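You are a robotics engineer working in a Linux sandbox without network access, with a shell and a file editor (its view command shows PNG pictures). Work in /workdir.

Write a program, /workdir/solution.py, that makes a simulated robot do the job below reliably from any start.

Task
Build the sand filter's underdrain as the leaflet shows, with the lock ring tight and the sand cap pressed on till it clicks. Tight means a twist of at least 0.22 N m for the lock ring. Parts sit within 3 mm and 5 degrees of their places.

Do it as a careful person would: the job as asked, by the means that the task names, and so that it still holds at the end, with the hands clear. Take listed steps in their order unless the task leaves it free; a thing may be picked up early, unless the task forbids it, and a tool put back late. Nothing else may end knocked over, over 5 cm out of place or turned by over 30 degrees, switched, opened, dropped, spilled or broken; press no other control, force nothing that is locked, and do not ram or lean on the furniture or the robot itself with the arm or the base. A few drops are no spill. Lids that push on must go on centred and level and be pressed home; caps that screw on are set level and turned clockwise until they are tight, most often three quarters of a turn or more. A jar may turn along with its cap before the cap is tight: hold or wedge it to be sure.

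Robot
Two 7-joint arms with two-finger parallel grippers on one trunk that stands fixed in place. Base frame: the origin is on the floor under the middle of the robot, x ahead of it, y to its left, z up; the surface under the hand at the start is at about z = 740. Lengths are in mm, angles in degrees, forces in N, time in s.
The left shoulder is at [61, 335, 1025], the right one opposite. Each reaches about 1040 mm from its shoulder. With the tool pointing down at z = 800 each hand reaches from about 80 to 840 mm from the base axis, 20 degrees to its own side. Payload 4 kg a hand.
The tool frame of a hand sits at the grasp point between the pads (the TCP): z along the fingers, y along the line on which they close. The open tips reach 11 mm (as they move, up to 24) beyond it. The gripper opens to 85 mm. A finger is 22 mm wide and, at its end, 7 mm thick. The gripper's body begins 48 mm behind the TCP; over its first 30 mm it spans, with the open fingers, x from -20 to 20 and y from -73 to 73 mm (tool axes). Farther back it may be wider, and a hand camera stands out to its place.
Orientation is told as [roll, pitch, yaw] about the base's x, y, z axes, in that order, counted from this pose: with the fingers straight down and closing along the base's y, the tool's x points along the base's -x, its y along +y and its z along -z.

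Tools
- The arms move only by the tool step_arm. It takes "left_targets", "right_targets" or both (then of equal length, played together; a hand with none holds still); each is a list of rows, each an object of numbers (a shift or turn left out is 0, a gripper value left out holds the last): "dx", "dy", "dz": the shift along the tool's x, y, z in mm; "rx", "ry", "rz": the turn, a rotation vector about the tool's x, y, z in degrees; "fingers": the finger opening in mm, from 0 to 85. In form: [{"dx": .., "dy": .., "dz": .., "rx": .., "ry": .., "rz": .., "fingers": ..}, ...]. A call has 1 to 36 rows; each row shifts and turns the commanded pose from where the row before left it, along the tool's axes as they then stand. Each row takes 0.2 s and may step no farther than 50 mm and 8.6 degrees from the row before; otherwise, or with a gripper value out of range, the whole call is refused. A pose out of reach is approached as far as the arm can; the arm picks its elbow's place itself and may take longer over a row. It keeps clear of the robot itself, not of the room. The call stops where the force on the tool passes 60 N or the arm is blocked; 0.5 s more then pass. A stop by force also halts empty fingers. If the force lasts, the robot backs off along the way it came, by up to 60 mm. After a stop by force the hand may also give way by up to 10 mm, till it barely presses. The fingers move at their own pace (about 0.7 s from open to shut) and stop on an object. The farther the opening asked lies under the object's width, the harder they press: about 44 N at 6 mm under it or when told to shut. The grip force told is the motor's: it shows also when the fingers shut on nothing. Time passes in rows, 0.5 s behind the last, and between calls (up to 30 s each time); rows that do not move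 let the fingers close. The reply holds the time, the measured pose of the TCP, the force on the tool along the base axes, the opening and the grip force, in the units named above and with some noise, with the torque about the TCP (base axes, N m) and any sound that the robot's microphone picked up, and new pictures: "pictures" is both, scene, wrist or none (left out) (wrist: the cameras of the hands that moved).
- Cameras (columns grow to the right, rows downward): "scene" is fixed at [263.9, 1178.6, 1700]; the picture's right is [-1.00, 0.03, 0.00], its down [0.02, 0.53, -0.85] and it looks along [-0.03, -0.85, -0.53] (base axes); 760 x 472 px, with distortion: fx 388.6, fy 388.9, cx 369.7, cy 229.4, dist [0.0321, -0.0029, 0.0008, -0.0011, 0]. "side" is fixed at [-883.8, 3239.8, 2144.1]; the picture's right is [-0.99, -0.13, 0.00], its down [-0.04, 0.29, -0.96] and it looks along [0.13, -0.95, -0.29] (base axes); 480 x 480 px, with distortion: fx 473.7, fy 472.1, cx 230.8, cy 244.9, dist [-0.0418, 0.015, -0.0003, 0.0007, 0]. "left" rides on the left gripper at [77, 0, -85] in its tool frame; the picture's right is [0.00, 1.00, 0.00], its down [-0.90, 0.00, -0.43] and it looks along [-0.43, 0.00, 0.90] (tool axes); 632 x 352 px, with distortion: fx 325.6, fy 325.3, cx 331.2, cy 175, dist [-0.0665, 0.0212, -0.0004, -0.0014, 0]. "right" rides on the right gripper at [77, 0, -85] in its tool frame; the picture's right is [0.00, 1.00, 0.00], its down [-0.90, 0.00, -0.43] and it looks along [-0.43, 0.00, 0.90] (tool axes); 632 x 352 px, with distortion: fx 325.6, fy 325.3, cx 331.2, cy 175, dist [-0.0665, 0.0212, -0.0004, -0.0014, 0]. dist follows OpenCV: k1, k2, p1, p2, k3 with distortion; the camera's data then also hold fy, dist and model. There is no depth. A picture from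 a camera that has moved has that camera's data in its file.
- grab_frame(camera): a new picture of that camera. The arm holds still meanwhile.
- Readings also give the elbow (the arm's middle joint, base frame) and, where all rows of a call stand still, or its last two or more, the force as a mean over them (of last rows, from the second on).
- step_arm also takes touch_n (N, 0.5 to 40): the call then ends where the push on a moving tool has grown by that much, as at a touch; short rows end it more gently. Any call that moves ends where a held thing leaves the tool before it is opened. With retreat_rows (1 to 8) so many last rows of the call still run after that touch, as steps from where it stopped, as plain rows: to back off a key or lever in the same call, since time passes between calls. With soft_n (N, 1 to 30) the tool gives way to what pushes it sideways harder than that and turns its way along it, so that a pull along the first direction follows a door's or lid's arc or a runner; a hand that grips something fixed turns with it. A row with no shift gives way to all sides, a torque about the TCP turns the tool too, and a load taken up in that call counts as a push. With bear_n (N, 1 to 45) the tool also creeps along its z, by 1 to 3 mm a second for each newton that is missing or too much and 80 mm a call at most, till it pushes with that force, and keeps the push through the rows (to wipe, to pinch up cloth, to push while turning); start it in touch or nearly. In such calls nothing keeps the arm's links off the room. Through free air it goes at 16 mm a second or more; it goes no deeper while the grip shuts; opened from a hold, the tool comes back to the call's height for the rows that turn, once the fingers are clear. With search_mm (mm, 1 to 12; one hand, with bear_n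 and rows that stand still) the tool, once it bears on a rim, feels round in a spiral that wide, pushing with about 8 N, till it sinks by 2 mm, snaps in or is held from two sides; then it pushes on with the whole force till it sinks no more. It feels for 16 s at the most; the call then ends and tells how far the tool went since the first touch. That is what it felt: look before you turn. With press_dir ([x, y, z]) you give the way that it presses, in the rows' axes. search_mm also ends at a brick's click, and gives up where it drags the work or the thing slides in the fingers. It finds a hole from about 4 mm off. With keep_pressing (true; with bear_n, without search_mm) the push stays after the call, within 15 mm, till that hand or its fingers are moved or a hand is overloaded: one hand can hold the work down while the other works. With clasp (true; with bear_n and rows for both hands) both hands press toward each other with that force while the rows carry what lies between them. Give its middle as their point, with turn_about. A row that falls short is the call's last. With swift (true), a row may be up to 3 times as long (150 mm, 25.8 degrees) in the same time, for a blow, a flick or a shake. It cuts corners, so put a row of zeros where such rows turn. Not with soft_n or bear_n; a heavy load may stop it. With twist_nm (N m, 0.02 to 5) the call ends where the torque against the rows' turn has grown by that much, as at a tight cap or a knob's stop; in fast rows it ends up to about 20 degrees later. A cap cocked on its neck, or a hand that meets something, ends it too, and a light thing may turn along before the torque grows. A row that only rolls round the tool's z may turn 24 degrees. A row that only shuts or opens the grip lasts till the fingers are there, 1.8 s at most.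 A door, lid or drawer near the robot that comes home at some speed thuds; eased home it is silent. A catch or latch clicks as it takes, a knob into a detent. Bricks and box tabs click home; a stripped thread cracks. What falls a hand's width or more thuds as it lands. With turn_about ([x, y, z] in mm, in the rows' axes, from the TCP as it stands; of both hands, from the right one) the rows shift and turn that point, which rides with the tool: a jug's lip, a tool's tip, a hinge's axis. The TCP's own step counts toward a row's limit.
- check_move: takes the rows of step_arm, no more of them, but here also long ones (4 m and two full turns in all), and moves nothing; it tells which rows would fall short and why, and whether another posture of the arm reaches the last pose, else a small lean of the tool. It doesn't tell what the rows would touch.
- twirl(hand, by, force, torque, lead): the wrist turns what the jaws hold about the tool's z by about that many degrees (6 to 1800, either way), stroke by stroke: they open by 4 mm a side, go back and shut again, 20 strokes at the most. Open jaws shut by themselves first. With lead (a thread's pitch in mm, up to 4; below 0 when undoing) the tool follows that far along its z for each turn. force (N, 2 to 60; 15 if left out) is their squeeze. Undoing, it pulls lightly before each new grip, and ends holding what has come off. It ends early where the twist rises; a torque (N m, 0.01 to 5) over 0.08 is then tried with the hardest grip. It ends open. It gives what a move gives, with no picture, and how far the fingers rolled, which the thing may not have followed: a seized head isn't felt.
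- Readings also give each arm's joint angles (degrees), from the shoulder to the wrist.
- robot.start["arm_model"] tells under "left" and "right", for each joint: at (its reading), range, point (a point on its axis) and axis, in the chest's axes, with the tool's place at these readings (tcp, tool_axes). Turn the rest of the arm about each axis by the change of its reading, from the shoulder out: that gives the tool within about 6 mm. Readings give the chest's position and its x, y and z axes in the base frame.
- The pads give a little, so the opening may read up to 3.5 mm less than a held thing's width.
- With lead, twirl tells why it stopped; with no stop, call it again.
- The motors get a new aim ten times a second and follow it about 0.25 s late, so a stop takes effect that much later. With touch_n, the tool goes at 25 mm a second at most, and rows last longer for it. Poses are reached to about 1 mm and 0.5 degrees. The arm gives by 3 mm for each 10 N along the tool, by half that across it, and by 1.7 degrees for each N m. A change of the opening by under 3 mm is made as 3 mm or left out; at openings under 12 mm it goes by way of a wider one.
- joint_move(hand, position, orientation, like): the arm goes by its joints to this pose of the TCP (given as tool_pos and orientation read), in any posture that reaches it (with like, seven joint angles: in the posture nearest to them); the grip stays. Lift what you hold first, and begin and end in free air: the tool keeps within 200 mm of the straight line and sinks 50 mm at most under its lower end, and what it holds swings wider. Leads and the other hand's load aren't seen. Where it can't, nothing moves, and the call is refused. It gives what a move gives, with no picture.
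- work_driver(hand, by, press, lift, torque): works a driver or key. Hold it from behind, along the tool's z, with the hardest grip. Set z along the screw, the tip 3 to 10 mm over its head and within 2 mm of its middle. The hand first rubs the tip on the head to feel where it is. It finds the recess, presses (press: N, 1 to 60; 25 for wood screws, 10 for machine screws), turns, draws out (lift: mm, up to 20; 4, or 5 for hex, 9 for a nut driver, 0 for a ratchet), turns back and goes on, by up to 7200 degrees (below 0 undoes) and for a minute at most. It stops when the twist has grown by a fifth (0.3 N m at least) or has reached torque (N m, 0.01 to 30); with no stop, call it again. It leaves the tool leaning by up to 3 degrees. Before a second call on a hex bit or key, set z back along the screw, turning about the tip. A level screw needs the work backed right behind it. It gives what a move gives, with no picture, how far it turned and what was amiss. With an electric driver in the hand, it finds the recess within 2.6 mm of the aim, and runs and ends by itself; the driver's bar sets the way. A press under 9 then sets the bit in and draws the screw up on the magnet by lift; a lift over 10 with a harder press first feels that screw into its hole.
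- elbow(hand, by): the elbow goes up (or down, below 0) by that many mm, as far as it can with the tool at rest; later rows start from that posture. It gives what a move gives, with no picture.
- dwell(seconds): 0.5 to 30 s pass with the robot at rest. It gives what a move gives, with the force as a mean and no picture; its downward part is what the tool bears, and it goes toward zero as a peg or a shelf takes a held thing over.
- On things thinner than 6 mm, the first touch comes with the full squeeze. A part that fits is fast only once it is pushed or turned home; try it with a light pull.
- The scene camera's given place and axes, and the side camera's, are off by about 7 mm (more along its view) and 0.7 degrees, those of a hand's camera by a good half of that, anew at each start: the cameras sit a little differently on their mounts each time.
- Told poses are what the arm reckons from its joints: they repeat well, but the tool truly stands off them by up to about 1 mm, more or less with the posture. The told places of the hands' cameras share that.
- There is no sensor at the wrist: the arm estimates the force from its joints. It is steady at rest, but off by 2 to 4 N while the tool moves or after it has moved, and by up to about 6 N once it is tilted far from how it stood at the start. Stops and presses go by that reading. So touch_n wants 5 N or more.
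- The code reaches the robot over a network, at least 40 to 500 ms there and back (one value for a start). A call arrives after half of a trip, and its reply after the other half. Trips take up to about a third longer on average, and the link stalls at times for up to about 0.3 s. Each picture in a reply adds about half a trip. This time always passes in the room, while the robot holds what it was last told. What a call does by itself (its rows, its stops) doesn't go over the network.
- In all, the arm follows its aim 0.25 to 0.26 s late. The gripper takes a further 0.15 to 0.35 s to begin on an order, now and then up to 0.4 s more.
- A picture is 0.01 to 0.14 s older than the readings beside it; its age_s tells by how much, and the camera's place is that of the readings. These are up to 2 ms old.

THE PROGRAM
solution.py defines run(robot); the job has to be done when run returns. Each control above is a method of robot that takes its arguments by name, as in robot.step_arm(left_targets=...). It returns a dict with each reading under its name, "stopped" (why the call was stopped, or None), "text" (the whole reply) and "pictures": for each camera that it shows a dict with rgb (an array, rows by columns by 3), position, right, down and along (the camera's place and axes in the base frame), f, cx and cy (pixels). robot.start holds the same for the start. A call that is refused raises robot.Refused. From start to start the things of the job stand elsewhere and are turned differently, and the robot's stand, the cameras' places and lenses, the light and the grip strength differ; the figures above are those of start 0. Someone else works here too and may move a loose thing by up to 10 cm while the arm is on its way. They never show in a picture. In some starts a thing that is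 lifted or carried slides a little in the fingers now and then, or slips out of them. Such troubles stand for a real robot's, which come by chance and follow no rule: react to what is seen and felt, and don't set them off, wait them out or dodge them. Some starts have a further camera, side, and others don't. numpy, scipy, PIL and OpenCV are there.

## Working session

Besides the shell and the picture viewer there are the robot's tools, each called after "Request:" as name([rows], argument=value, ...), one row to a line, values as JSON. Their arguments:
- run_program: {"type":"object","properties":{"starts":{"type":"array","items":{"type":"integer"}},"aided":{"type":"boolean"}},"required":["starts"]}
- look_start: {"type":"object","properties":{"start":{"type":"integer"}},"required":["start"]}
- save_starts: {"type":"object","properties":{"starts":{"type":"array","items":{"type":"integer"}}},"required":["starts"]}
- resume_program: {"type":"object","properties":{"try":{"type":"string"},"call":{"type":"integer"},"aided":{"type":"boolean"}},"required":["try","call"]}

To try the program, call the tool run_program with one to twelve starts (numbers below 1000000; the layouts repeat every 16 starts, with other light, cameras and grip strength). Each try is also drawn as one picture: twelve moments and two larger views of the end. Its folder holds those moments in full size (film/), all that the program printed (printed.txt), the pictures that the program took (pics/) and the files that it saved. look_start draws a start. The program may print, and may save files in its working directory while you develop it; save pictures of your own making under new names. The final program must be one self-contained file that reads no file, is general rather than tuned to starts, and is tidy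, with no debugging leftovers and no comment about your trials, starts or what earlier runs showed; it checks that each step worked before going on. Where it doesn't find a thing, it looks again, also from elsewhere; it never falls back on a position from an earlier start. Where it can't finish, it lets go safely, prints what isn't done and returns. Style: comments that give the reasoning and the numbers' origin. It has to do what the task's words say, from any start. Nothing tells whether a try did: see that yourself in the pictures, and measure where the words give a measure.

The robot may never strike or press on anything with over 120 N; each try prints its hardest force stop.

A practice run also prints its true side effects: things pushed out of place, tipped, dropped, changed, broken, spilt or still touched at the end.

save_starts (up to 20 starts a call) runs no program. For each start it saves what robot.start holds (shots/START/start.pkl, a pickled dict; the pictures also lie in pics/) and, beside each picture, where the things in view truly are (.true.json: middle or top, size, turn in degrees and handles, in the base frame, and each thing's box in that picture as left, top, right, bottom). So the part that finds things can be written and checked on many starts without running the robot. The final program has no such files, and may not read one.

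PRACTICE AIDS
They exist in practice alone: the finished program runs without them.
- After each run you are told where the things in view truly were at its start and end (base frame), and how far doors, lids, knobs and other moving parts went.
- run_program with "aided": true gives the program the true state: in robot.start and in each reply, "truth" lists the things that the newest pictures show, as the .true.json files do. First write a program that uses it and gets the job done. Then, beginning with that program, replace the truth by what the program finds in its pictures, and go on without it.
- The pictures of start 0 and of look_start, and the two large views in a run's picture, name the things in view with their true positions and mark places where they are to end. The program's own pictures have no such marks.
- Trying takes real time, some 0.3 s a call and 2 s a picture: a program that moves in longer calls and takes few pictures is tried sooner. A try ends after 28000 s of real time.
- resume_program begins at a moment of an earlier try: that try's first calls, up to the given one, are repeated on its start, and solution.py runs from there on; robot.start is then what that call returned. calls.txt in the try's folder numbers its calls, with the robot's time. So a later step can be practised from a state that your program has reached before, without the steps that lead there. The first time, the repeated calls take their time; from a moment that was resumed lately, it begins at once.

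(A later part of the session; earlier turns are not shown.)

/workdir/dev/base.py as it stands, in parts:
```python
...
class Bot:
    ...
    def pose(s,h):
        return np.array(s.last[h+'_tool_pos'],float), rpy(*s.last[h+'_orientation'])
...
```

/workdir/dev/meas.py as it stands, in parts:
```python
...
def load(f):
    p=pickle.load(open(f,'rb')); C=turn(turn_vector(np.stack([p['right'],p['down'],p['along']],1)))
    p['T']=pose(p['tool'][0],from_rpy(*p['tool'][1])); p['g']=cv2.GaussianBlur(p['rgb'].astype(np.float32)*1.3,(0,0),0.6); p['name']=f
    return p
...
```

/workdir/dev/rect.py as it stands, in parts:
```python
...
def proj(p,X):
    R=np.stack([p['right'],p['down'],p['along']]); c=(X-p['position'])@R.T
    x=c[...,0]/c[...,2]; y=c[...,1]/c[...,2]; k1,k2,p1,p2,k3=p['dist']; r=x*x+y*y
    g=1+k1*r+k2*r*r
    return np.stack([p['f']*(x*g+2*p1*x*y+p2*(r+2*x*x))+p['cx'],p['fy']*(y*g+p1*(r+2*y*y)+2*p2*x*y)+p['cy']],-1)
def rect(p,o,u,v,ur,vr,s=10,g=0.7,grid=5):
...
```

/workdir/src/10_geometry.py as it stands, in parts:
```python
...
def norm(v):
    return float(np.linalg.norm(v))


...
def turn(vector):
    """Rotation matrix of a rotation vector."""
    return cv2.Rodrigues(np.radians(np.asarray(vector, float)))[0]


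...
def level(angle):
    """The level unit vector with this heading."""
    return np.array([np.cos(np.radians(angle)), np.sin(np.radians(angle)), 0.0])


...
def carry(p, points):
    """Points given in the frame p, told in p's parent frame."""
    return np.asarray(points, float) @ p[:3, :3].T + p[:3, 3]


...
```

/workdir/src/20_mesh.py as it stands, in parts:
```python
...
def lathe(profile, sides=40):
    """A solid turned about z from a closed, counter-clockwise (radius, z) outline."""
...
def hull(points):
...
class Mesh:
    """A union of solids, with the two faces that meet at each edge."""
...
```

Request:
run_program(starts=[3])

```text
start 3: the program ran to its end; ended at 48 s after 37 calls; force stops 0; side effects: none; picture: runs/005_start3/film.png
truly, at the start (base frame, mm): filter hub middle [606.0, 113.0, 772.0], turned -104.0 degrees; slotted lateral middle [336.0, 166.0, 754.0], turned -167.0 degrees; slotted lateral middle [756.0, 300.0, 754.0], turned 149.0 degrees; slotted lateral middle [397.0, 282.0, 754.0], turned -63.0 degrees; slotted lateral middle [356.0, 8.0, 754.0], turned -96.0 degrees; slotted lateral middle [301.0, 296.0, 754.0], turned -49.0 degrees; slotted lateral middle [606.0, 426.0, 754.0], turned -6.0 degrees; slotted lateral middle [450.0, 81.0, 754.0], turned 129.0 degrees; slotted lateral middle [529.0, 315.0, 754.0], turned -46.0 degrees; hub cover middle [487.0, -104.0, 747.0], turned -168.0 degrees; standpipe middle [487.0, -455.0, 827.0], turned 102.0 degrees; diffuser basket middle [601.0, -262.0, 756.0], turned 101.0 degrees; diffuser shield middle [306.0, -123.0, 746.0], turned 94.0 degrees; lock ring middle [594.0, -118.0, 748.0], turned -97.0 degrees; sand cap middle [463.0, -200.0, 751.0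], turned -58.0 degrees; leaflet middle [808.0, 0.0, 873.0], turned -85.0 degrees
truly, at the end (base frame, mm): filter hub middle [606.0, 113.0, 772.0], turned -104.0 degrees; slotted lateral middle [336.0, 166.0, 754.0], turned -167.0 degrees; slotted lateral middle [756.0, 300.0, 754.0], turned 149.0 degrees; slotted lateral middle [397.0, 282.0, 754.0], turned -63.0 degrees; slotted lateral middle [356.0, 8.0, 754.0], turned -96.0 degrees; slotted lateral middle [301.0, 296.0, 754.0], turned -49.0 degrees; slotted lateral middle [606.0, 426.0, 754.0], turned -6.0 degrees; slotted lateral middle [450.0, 81.0, 754.0], turned 129.0 degrees; slotted lateral middle [529.0, 315.0, 754.0], turned -46.0 degrees; hub cover middle [487.0, -104.0, 747.0], turned -168.0 degrees; standpipe middle [487.0, -455.0, 827.0], turned 102.0 degrees; diffuser basket middle [601.0, -262.0, 756.0], turned 101.0 degrees; diffuser shield middle [306.0, -123.0, 746.0], turned 94.0 degrees; lock ring middle [594.0, -118.0, 748.0], turned -97.0 degrees; sand cap middle [463.0, -200.0, 751.0], turned -58.0 degrees; leaflet middle [808.0, 0.0, 873.0], turned -85.0 degrees
0] [-0.4, -0.9, -1.1] 29.8
{'dy': 40} 2 {} [400.3, 194.9, 800.1] [-80.   -0.4  -0.1] [-0.4, -0.1, 89.9] [1.0, -0.8, -1.6] 31.0
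{'dy': -40} 2 {} [480.3, 195.5, 799.7] [80.   0.6 -0.4] [0.1, -0.1, 90.0] [0.9, -0.6, 0.3] 32.2
{'dy': 40} 2 {} [399.9, 194.9, 799.9] [-80.4  -0.6   0.2] [-0.4, -0.1, 89.9] [0.9, -1.1, -0.1] 33.4
{'dy': -40} 2 {} [480.3, 195.4, 799.4] [80.4  0.5 -0.5] [0.2, -0.1, 90.0] [1.6, -0.5, -0.5] 34.6
STOP stopped in row 14 (left hand): the force on the tool changed by as much as was asked; the commanded pose now lies on the row's line, as far along as the tool got
{'dz': 3} 20 {'touch_n': 6} [479.8, 195.0, 764.0] [ -0.5  -0.4 -35.4] [-0.1, -0.1, 90.0] [0.2, -0.6, -0.2] 38.2
clock: 38.2
left_tool_pos: [479.8, 195.0, 764.0]
left_orientation: [-0.1, -0.1, 90.0]
left_force: [0.2, -0.6, -0.2]
left_torque: [0.32, 0.2, -0.03]
left_opening: 0.0
left_finger_force: 19.6
left_joint angles: [11.0, 41.8, -9.9, 107.2, 12.7, 32.0, 60.8]
left_elbow: [336.1, 282.1, 1338.9]
right_tool_pos: [529.4, -120.6, 1014.7]
right_orientation: [-0.1, 0.1, 0.1]
right_force: [0.8, 0.2, -0.2]
right_torque: [-0.09, 0.04, 0.07]
right_opening: 85.2
right_finger_force: 0.1
right_joint angles: [5.0, 33.7, -34.6, 71.8, 18.7, 80.1, 141.9]
right_elbow: [289.9, -316.9, 1377.0]
left joints allow a turn about the tool's z of: [160.0, -310.0]
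chest position: [0.0, 0.1, 1024.6]
chest axes: [[1.0, 0.0, 0.0], [0.0, 1.0, 0.0], [0.0, 0.0, 1.0]]
stopped in row 14 (left hand): the force on the tool changed by as much as was asked; the commanded pose now lies on the row's line, as far along as the tool got
{} 3 {} [480.1, 195.0, 764.0] [0.3 0.  0. ] [-0.1, -0.1, 90.0] [0.6, -0.6, -0.9] 39.6
{'dz': -5} 1 {} [480.6, 195.1, 769.7] [0.5 0.1 5.7] [-0.1, -0.1, 90.0] [0.7, -1.1, -1.3] 40.6
STOP stopped in row 7 (left hand): the force on the tool changed by as much as was asked; the commanded pose now lies on the row's line, as far along as the tool got
{'dz': 1} 10 {'touch_n': 5} [480.8, 194.9, 764.1] [ 0.2 -0.2 -5.6] [-0.1, -0.1, 90.0] [0.5, -1.5, -0.8] 42.8
{} 3 {} [480.8, 194.9, 764.1] [0. 0. 0.] [-0.1, -0.1, 90.0] [0.4, -1.6, -0.9] 44.2
{'dz': 1} 1 {} [480.8, 194.9, 764.1] [0. 0. 0.] [-0.1, 0.0, 90.0] [-0.1, -1.5, 1.6] 45.2
{'dz': 1} 1 {} [480.8, 194.9, 764.1] [0. 0. 0.] [-0.1, 0.0, 90.0] [-0.7, -1.1, 3.8] 46.2
{'dz': 1} 1 {} [480.8, 194.9, 764.1] [0. 0. 0.] [-0.1, 0.0, 90.0] [-1.1, -0.9, 5.9] 47.1
{'dz': -10} 1 {} [479.7, 195.4, 771.5] [-1.1  0.5  7.4] [-0.1, -0.1, 90.0] [1.0, -1.4, -1.2] 48.1
```

```bash
cd /workdir; grep -v -E "^(right|chest)" runs/005*/printed.txt | head -48 | cut -c1-140
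```

```text
go left [480 200 800] err [ 0.6  0.1 -0.3] [ 0.1 -0.1  0.1] F [1.6, -1.4, -0.4] q [9.7, 37.6, -10.8, 106.2, 11.1, 37.2, 62.8] t 3.3
{} 1 {} [480.7, 200.0, 800.1] [ 0.1 -0.1  0.4] [-0.1, -0.1, 90.0] [1.6, -1.7, -0.6] 4.3
{} 5 {} [480.7, 200.1, 800.0] [ 0.   0.1 -0.1] [-0.1, -0.1, 90.0] [1.5, -1.6, -0.6] 6.0
{'dx': 0.3} 1 {} [480.7, 200.1, 800.0] [0. 0. 0.] [-0.1, -0.1, 90.0] [1.6, -1.6, -0.6] 7.0
{'dx': 0.3} 1 {} [480.7, 198.9, 800.2] [ 0.  -1.2  0.2] [-0.1, -0.1, 90.0] [1.1, -1.3, 0.0] 8.0
{'dx': 0.3} 1 {} [480.6, 199.0, 800.1] [-0.1  0.1 -0.1] [-0.1, -0.1, 90.0] [1.1, -1.3, -0.2] 9.0
{'dx': 0.3} 1 {} [480.6, 199.0, 800.1] [0. 0. 0.] [-0.1, -0.1, 90.0] [1.2, -1.3, 0.0] 10.0
{'dx': 0.3} 1 {} [480.6, 198.2, 800.3] [ 0.  -0.8  0.2] [-0.1, -0.1, 90.0] [1.1, -0.9, -0.2] 11.0
{'dx': -0.3} 4 {} [480.5, 199.0, 800.2] [-0.1  0.8 -0.1] [-0.1, -0.1, 90.0] [1.2, -1.2, -0.4] 12.6
{'dx': -0.3} 4 {} [480.5, 199.0, 800.2] [0. 0. 0.] [-0.1, -0.1, 90.0] [1.2, -1.3, -0.5] 14.2
{'dx': -0.3} 4 {} [480.5, 199.0, 800.2] [0. 0. 0.] [-0.1, -0.1, 90.0] [1.3, -1.2, -0.5] 15.7
{'dx': 1} 1 {} [480.7, 198.1, 800.3] [ 0.2 -0.9  0.1] [-0.1, -0.1, 90.0] [1.3, -1.1, -0.8] 16.7
{'dx': 1} 1 {} [480.5, 197.1, 800.1] [-0.2 -1.  -0.2] [-0.1, -0.1, 90.0] [1.4, -1.2, -0.7] 17.7
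{'dx': 1} 1 {} [480.8, 196.2, 800.0] [ 0.3 -0.9 -0.1] [-0.1, -0.1, 90.0] [1.2, -0.8, -0.8] 18.7
{'dx': 1} 1 {} [479.9, 194.9, 799.9] [-0.9 -1.3 -0.1] [-0.1, -0.1, 89.9] [1.4, -0.2, -0.6] 19.7
{'dz': 0.01} 1 {} [479.9, 194.9, 800.0] [0.  0.  0.1] [-0.1, -0.1, 90.0] [1.4, -0.5, -0.6] 20.7
{'dz': 0.01} 1 {} [479.9, 194.9, 799.9] [ 0.   0.  -0.1] [-0.1, -0.1, 90.0] [1.4, -0.3, -0.6] 21.7
{'dz': 0.01} 1 {} [479.9, 194.9, 799.9] [0. 0. 0.] [-0.1, -0.1, 90.0] [1.3, -0.4, -0.6] 22.7
{'dz': 5} 2 {} [480.7, 195.1, 789.9] [  0.8   0.2 -10. ] [-0.1, -0.1, 89.9] [1.7, -0.7, 0.0] 23.9
{'dz': -5} 2 {} [480.3, 195.4, 799.9] [-0.4  0.3 10. ] [-0.2, -0.1, 90.0] [1.6, -1.3, -1.3] 25.0
{'dz': 5} 2 {} [480.2, 195.5, 789.7] [ -0.1   0.1 -10.2] [-0.1, -0.1, 89.9] [1.4, -1.6, -0.3] 26.2
{'dz': -5} 2 {} [480.5, 195.2, 800.0] [ 0.3 -0.3 10.3] [-0.1, -0.1, 90.0] [0.3, -0.5, -0.9] 27.4
{'dz': 5} 2 {} [480.9, 195.2, 790.2] [ 0.4  0.  -9.8] [-0.1, -0.1, 89.9] [0.7, -1.3, 0.3] 28.6
{'dz': -5} 2 {} [480.3, 195.3, 800.2] [-0.6  0.1 10. ] [-0.2, -0.1, 90.0] [-0.4, -0.9, -1.1] 29.8
{'dy': 40} 2 {} [400.3, 194.9, 800.1] [-80.   -0.4  -0.1] [-0.4, -0.1, 89.9] [1.0, -0.8, -1.6] 31.0
{'dy': -40} 2 {} [480.3, 195.5, 799.7] [80.   0.6 -0.4] [0.1, -0.1, 90.0] [0.9, -0.6, 0.3] 32.2
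{'dy': 40} 2 {} [399.9, 194.9, 799.9] [-80.4  -0.6   0.2] [-0.4, -0.1, 89.9] [0.9, -1.1, -0.1] 33.4
{'dy': -40} 2 {} [480.3, 195.4, 799.4] [80.4  0.5 -0.5] [0.2, -0.1, 90.0] [1.6, -0.5, -0.5] 34.6
STOP stopped in row 14 (left hand): the force on the tool changed by as much as was asked; the commanded pose now lies on the row's line, as
{'dz': 3} 20 {'touch_n': 6} [479.8, 195.0, 764.0] [ -0.5  -0.4 -35.4] [-0.1, -0.1, 90.0] [0.2, -0.6, -0.2] 38.2
clock: 38.2
left_tool_pos: [479.8, 195.0, 764.0]
left_orientation: [-0.1, -0.1, 90.0]
left_force: [0.2, -0.6, -0.2]
left_torque: [0.32, 0.2, -0.03]
left_opening: 0.0
left_finger_force: 19.6
left_joint angles: [11.0, 41.8, -9.9, 107.2, 12.7, 32.0, 60.8]
left_elbow: [336.1, 282.1, 1338.9]
left joints allow a turn about the tool's z of: [160.0, -310.0]
stopped in row 14 (left hand): the force on the tool changed by as much as was asked; the commanded pose now lies on the row's line, as far 
{} 3 {} [480.1, 195.0, 764.0] [0.3 0.  0. ] [-0.1, -0.1, 90.0] [0.6, -0.6, -0.9] 39.6
{'dz': -5} 1 {} [480.6, 195.1, 769.7] [0.5 0.1 5.7] [-0.1, -0.1, 90.0] [0.7, -1.1, -1.3] 40.6
STOP stopped in row 7 (left hand): the force on the tool changed by as much as was asked; the commanded pose now lies on the row's line, as 
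{'dz': 1} 10 {'touch_n': 5} [480.8, 194.9, 764.1] [ 0.2 -0.2 -5.6] [-0.1, -0.1, 90.0] [0.5, -1.5, -0.8] 42.8
{} 3 {} [480.8, 194.9, 764.1] [0. 0. 0.] [-0.1, -0.1, 90.0] [0.4, -1.6, -0.9] 44.2
{'dz': 1} 1 {} [480.8, 194.9, 764.1] [0. 0. 0.] [-0.1, 0.0, 90.0] [-0.1, -1.5, 1.6] 45.2
{'dz': 1} 1 {} [480.8, 194.9, 764.1] [0. 0. 0.] [-0.1, 0.0, 90.0] [-0.7, -1.1, 3.8] 46.2
```

Request:
save_starts(starts=[16,17,18,19,20,21,22,23,24,25,26,27,28,29,30,31,32,33,34,35])

```text
shots/16: start.pkl, pics/000_scene.true.json, pics/000_right.true.json, pics/000_left.true.json, pics/000_side.true.json
shots/17: start.pkl, pics/000_scene.true.json, pics/000_right.true.json, pics/000_left.true.json, pics/000_side.true.json
shots/18: start.pkl, pics/000_scene.true.json, pics/000_right.true.json, pics/000_left.true.json, pics/000_side.true.json
shots/19: start.pkl, pics/000_scene.true.json, pics/000_right.true.json, pics/000_left.true.json, pics/000_side.true.json
shots/20: start.pkl, pics/000_scene.true.json, pics/000_right.true.json, pics/000_left.true.json, pics/000_side.true.json
shots/21: start.pkl, pics/000_scene.true.json, pics/000_right.true.json, pics/000_left.true.json, pics/000_side.true.json
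shots/22: start.pkl, pics/000_scene.true.json, pics/000_right.true.json, pics/000_left.true.json, pics/000_side.true.json
shots/23: start.pkl, pics/000_scene.true.json, pics/000_right.true.json, pics/000_left.true.json, pics/000_side.true.json
shots/24: start.pkl, pics/000_scene.true.json, pics/000_right.true.json, pics/000_left.true.json, pics/000_side.true.json
shots/25: start.pkl, pics/000_scene.true.json, pics/000_right.true.json, pics/000_left.true.json, pics/000_side.true.json
shots/26: start.pkl, pics/000_scene.true.json, pics/000_right.true.json, pics/000_left.true.json, pics/000_side.true.json
shots/27: start.pkl, pics/000_scene.true.json, pics/000_right.true.json, pics/000_left.true.json, pics/000_side.true.json
shots/28: start.pkl, pics/000_scene.true.json, pics/000_right.true.json, pics/000_left.true.json, pics/000_side.true.json
shots/29: start.pkl, pics/000_scene.true.json, pics/000_right.true.json, pics/000_left.true.json, pics/000_side.true.json
shots/30: start.pkl, pics/000_scene.true.json, pics/000_right.true.json, pics/000_left.true.json, pics/000_side.true.json
shots/31: start.pkl, pics/000_scene.true.json, pics/000_right.true.json, pics/000_left.true.json, pics/000_side.true.json
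shots/32: start.pkl, pics/000_scene.true.json, pics/000_right.true.json, pics/000_left.true.json, pics/000_side.true.json
shots/33: start.pkl, pics/000_scene.true.json, pics/000_right.true.json, pics/000_left.true.json, pics/000_side.true.json
shots/34: start.pkl, pics/000_scene.true.json, pics/000_right.true.json, pics/000_left.true.json, pics/000_side.true.json
shots/35: start.pkl, pics/000_scene.true.json, pics/000_right.true.json, pics/000_left.true.json, pics/000_side.true.json
```

Request:
save_starts(starts=[36,37,38,39,40,41,42,43,44,45,46,47,48,49,50,51,52,53,54,55])

```text
shots/36: start.pkl, pics/000_scene.true.json, pics/000_right.true.json, pics/000_left.true.json, pics/000_side.true.json
shots/37: start.pkl, pics/000_scene.true.json, pics/000_right.true.json, pics/000_left.true.json, pics/000_side.true.json
shots/38: start.pkl, pics/000_scene.true.json, pics/000_right.true.json, pics/000_left.true.json, pics/000_side.true.json
shots/39: start.pkl, pics/000_scene.true.json, pics/000_right.true.json, pics/000_left.true.json, pics/000_side.true.json
shots/40: start.pkl, pics/000_scene.true.json, pics/000_right.true.json, pics/000_left.true.json, pics/000_side.true.json
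shots/41: start.pkl, pics/000_scene.true.json, pics/000_right.true.json, pics/000_left.true.json, pics/000_side.true.json
shots/42: start.pkl, pics/000_scene.true.json, pics/000_right.true.json, pics/000_left.true.json, pics/000_side.true.json
shots/43: start.pkl, pics/000_scene.true.json, pics/000_right.true.json, pics/000_left.true.json, pics/000_side.true.json
shots/44: start.pkl, pics/000_scene.true.json, pics/000_right.true.json, pics/000_left.true.json, pics/000_side.true.json
shots/45: start.pkl, pics/000_scene.true.json, pics/000_right.true.json, pics/000_left.true.json, pics/000_side.true.json
shots/46: start.pkl, pics/000_scene.true.json, pics/000_right.true.json, pics/000_left.true.json, pics/000_side.true.json
shots/47: start.pkl, pics/000_scene.true.json, pics/000_right.true.json, pics/000_left.true.json, pics/000_side.true.json
shots/48: start.pkl, pics/000_scene.true.json, pics/000_right.true.json, pics/000_left.true.json, pics/000_side.true.json
shots/49: start.pkl, pics/000_scene.true.json, pics/000_right.true.json, pics/000_left.true.json, pics/000_side.true.json
shots/50: start.pkl, pics/000_scene.true.json, pics/000_right.true.json, pics/000_left.true.json, pics/000_side.true.json
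shots/51: start.pkl, pics/000_scene.true.json, pics/000_right.true.json, pics/000_left.true.json, pics/000_side.true.json
shots/52: start.pkl, pics/000_scene.true.json, pics/000_right.true.json, pics/000_left.true.json, pics/000_side.true.json
shots/53: start.pkl, pics/000_scene.true.json, pics/000_right.true.json, pics/000_left.true.json, pics/000_side.true.json
shots/54: start.pkl, pics/000_scene.true.json, pics/000_right.true.json, pics/000_left.true.json, pics/000_side.true.json
shots/55: start.pkl, pics/000_scene.true.json, pics/000_right.true.json, pics/000_left.true.json, pics/000_side.true.json
```

```bash
cd /workdir
python3 -c "
import cv2, numpy as np,json
ims=[]
for s in range(16,56):
  c='right' if s%3 else 'left'
  i=cv2.imread(f'shots/{s}/pics/000_{c}.png'); ims.append(cv2.resize(i,(237,132),interpolation=cv2.INTER_AREA))
cv2.imwrite('/tmp/m.png',np.vstack([np.hstack(ims[i*8:i*8+8]) for i in range(5)]))
import pickle
for s in (0,16,32,48,3,19):
  T=json.load(open(f'shots/{s}/pics/000_left.true.json'))['things']; print(s,[(t['centre'],t['yaw']) for t in T[:2]], pickle.load(open(f'shots/{s}/start.pkl','rb'))['left_tool_pos'])
print({(json.load(open(f'shots/{s}/pics/000_left.json'))['f']) for s in range(56)})
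"
```

```text
0 [([582.0, -8.0, 772.0], -15.0), ([736.0, 177.0, 754.0], -77.0)] [445.5, 114.2, 1095.5]
16 [([582.0, -8.0, 772.0], -15.0), ([736.0, 177.0, 754.0], -77.0)] [513.5, 177.8, 1024.0]
32 [([582.0, -8.0, 772.0], -15.0), ([736.0, 177.0, 754.0], -77.0)] [534.1, 101.7, 989.0]
48 [([582.0, -8.0, 772.0], -15.0), ([736.0, 177.0, 754.0], -77.0)] [447.6, 107.0, 1065.3]
3 [([606.0, 113.0, 772.0], -104.0), ([336.0, 166.0, 754.0], -167.0)] [412.5, 202.6, 1077.3]
19 [([606.0, 113.0, 772.0], -104.0), ([336.0, 166.0, 754.0], -167.0)] [460.9, 287.1, 1036.6]
{325.6}
```

View /tmp/m.png

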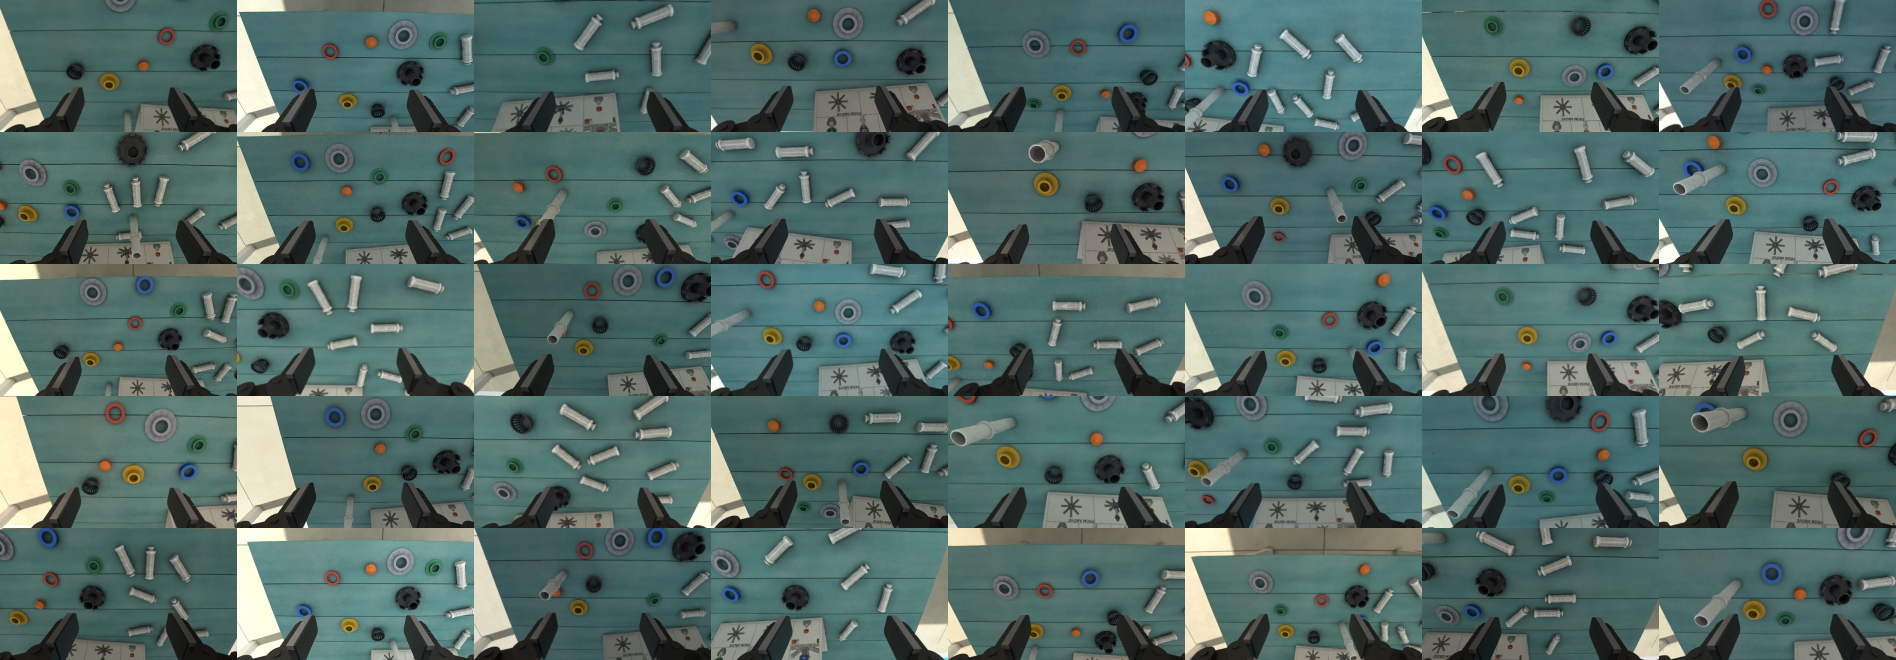

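```bash
cd /workdir; export OMP_NUM_THREADS=1 OPENBLAS_NUM_THREADS=1; cat > src/30_parts.py <<'EOF'
# ---------------------------------------------------------------------------
# The parts. Sizes were measured in close pictures. Each has its axis along z;
# z = 0 is the face that goes on first, for a lateral its middle (knob at -50).
# ---------------------------------------------------------------------------

def hub_mesh():
    """A dish with eight notches, 15 wide and chamfered, round a threaded spigot."""
    solids = [lathe([(0, 0), (45, 0), (45, 7), (40, 7), (40, 4), (0, 4)], 48),
              lathe([(13.2, 4), (16.1, 4), (16.1, 64), (14.4, 64), (13.8, 60)], 32)]
    for notch in range(0, 360, 45):
        corners = []
        for z, half_gap in ((5, 7.5), (21.4, 7.5), (24.3, 9.2)):
            for radius, steps in ((44.9, 4), (40, 2)):
                gap = np.degrees(np.arcsin(half_gap / radius))
                corners += [radius * level(notch + a) + z * Z for a in np.linspace(gap, 45 - gap, steps)]
        solids.append(hull(corners))
    return Mesh(*solids)


def lateral_mesh():
    """Knob, neck, slotted tube and two octagons, 28 across their flats."""
    corner = 14 / np.cos(np.pi / 8)
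    return Mesh(rod(9.25, -50, -46), rod(7, -46.5, -38), rod(corner, -38.3, -32, 8),
                rod(12.3, -32.5, 43), rod(corner, 42.5, 50, 8))


def leaflet_mesh():
    """An A3 board leaning back on a stand; the origin is the middle of its lower edge."""
    board = [(x + back, y, z) for x, z in ((0, 1), (139, 263)) for y in (-210, 210) for back in (0, 3)]
    stand = [(x, y, z) for x, z in ((6, 0), (193, 0), (193, 4), (125, 225)) for y in (-205, 205)]
    return Mesh(hull(board), hull(stand))


class Kind:
    """A sort of thing: its mesh, its colour class and how it lies on the table."""

    def __init__(self, name, colour, mesh):
        self.name, self.colour, self.mesh = name, colour, mesh
        low, high = mesh.points.min(0), mesh.points.max(0)
        self.middle = (low + high) / 2
        self.length = high[2] - low[2]
        self.radius = float(np.hypot(mesh.points[:, 0], mesh.points[:, 1]).max())
        self.size = float(np.linalg.norm(mesh.points - self.middle, axis=1).max())


WHITE, BLACK, RED, ORANGE, YELLOW, GREEN, BLUE, TEAL = range(8)
HUB = Kind("filter hub", BLACK, hub_mesh())
LATERAL = Kind("slotted lateral", WHITE, lateral_mesh())
COVER = Kind("hub cover", WHITE, Mesh(lathe(
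    [(17.5, 0), (44.3, 0), (44.3, 3.2), (25.8, 5.5), (25.8, 13.5), (17.5, 13.5)])))
SEAL = Kind("sealing ring", RED, Mesh(lathe([(17.5, 0), (25, 0), (25, 7.5), (17.5, 7.5)])))
LOCK = Kind("lock ring", BLUE, Mesh(lathe([(17.4, 0), (27.8, 0), (27.8, 16), (17.4, 16)])))
PIPE = Kind("standpipe", WHITE, Mesh(lathe(
    [(10, 0), (12.5, 0), (12.5, 113), (16.3, 113), (16.3, 116), (12.5, 116), (12.5, 175), (10, 175)], 32)))
BASKET = Kind("diffuser basket", BLACK, Mesh(lathe(
    [(13.3, 0), (19, 0), (19, 3), (27.5, 22), (28.6, 22), (28.6, 32), (25.2, 32), (25.2, 22), (16.5, 3), (13.3, 3)])))
SHIELD = Kind("diffuser shield", GREEN, Mesh(lathe(
    [(13.2, 0), (29, 0), (29, 2), (17.7, 4), (17.7, 12), (13.2, 12)])))
CAP = Kind("sand cap", ORANGE, Mesh(lathe(
    [(13, 0), (16.5, 0), (16.5, 16), (6.4, 22.8), (0, 22.8), (0, 14), (13, 14)], 32)))
HOLDER = Kind("pipe holder", YELLOW, Mesh(lathe([(0, 0), (36, 0), (36, 5), (20, 5), (20, 26), (14, 26), (14, 5), (0, 5)])))
LEAFLET = Kind("leaflet", WHITE, leaflet_mesh())


EOF
cat > dev/colstat.py <<'EOF'
import pickle,json,glob
for f in ('10_geometry','20_mesh','30_parts'): exec(open(f'src/{f}.py').read())
exec(open('dev/rect.py').read())
K={k.name:k for k in (HUB,LATERAL,COVER,SEAL,LOCK,PIPE,BASKET,SHIELD,CAP,HOLDER)}
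import collections
S=collections.defaultdict(list); TB=[]
for s in range(56):
    st=load(f'shots/{s}/start.pkl')
    for h in ('left','right'):
        p=st['pictures'][h]; rgb=cv2.GaussianBlur(p['rgb'].astype(np.float32),(0,0),0.8)+6
        L=np.log(rgb); F=np.stack([L[...,0]-L[...,1],L[...,2]-L[...,1],L[...,1]],-1)
        teal=(F[...,0]<-0.15)&(np.abs(F[...,1])<0.25)
        t=np.median(F[teal],0); TB.append(t); G=F-t
        S['table'].append(G[teal][::150])
        for th in json.load(open(f'shots/{s}/pics/000_{h}.true.json'))['things']:
            k=K.get(th['name'])
            if k is None: continue
            T=pose(th['centre'],turn(Z*th['yaw'])@turn(Y*90)) if k is LATERAL else pose([*th['centre'][:2],740],turn(Z*th['yaw']))
            uv=proj(p,carry(T,k.mesh.points))
            if uv[:,1].max()>232 or uv.min()<0 or uv[:,0].max()>630: continue
            m=np.zeros(F.shape[:2],np.uint8)
            for f in k.mesh.faces: cv2.fillConvexPoly(m,np.round(uv[f]).astype(np.int32),1)
            m=cv2.erode(m,np.ones((7,7)))>0
            if m.sum()>20:
                g=G[m]; S[k.name].append(g[::max(1,len(g)//60)])
print('table abs',np.percentile(TB,[0,10,50,90,100],axis=0).round(2).tolist())
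im=np.zeros((600,1400,3),np.uint8)
col=dict(zip(['table']+list(K),[(160,160,0),(90,90,90),(255,255,255),(255,160,200),(0,0,255),(255,60,0),(150,255,255),(60,60,140),(0,255,0),(0,140,255),(0,220,220)]))
for n,v in S.items():
    v=np.vstack(v); print(n,len(v),np.percentile(v,[2,10,50,90,98],axis=0).T.round(2).tolist())
    for a in v[::max(1,len(v)//3000)]:
        im[int(np.clip(250-a[1]*200,0,599)),int(np.clip(200+a[0]*250,0,699))]=col[n]
        im[int(np.clip(300-a[2]*180,0,599)),700+int(np.clip(200+a[0]*250,0,699))]=col[n]
cv2.imwrite('/tmp/a.png',cv2.dilate(im,np.ones((2,2))))
EOF
python3 dev/colstat.py
```

```text
table abs [[-0.43, -0.09, 4.5], [-0.4, -0.05, 4.65], [-0.36, -0.02, 4.75], [-0.32, 0.02, 4.86], [-0.27, 0.07, 5.0]]
table 120002 [[-0.07, -0.05, 0.0, 0.06, 0.16], [-0.02, -0.01, 0.0, 0.01, 0.02], [-0.94, -0.2, -0.0, 0.07, 0.11]]
filter hub 3662 [[0.06, 0.2, 0.3, 0.33, 0.35], [-0.0, 0.02, 0.04, 0.07, 0.1], [-2.31, -1.79, -1.05, -0.81, -0.54]]
slotted lateral 16467 [[0.11, 0.3, 0.34, 0.35, 0.36], [-0.04, -0.03, -0.02, -0.01, -0.01], [-0.3, 0.03, 0.3, 0.43, 0.5]]
sealing ring 3318 [[0.06, 0.38, 1.13, 1.21, 1.33], [-0.27, -0.21, -0.17, -0.03, -0.0], [-1.42, -1.07, -0.58, -0.38, -0.15]]
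diffuser shield 3429 [[-0.65, -0.46, -0.28, -0.19, -0.09], [-0.37, -0.31, -0.26, -0.2, -0.07], [-0.91, -0.54, -0.22, -0.08, -0.01]]
lock ring 3371 [[-0.58, -0.46, -0.17, -0.1, 0.31], [-0.01, 0.36, 0.51, 0.56, 0.61], [-1.24, -0.98, -0.27, -0.17, -0.05]]
sand cap 4141 [[0.21, 0.74, 0.94, 0.97, 0.99], [-0.91, -0.81, -0.66, -0.39, -0.03], [-0.78, -0.61, -0.21, -0.13, 0.18]]
hub cover 2450 [[0.15, 0.27, 0.29, 0.3, 0.31], [0.03, 0.05, 0.06, 0.06, 0.07], [-0.61, -0.29, -0.04, 0.11, 0.15]]
standpipe 795 [[0.0, 0.22, 0.32, 0.34, 0.35], [-0.06, -0.05, -0.03, -0.01, 0.0], [-0.82, -0.5, 0.18, 0.33, 0.39]]
diffuser basket 2559 [[-0.04, 0.02, 0.12, 0.28, 0.31], [-0.01, 0.0, 0.03, 0.05, 0.07], [-1.66, -1.47, -1.06, -0.59, -0.26]]
pipe holder 185 [[0.43, 0.52, 0.54, 0.58, 0.61], [-1.55, -1.36, -0.98, -0.87, -0.53], [-0.98, -0.75, -0.11, 0.09, 0.15]]
```

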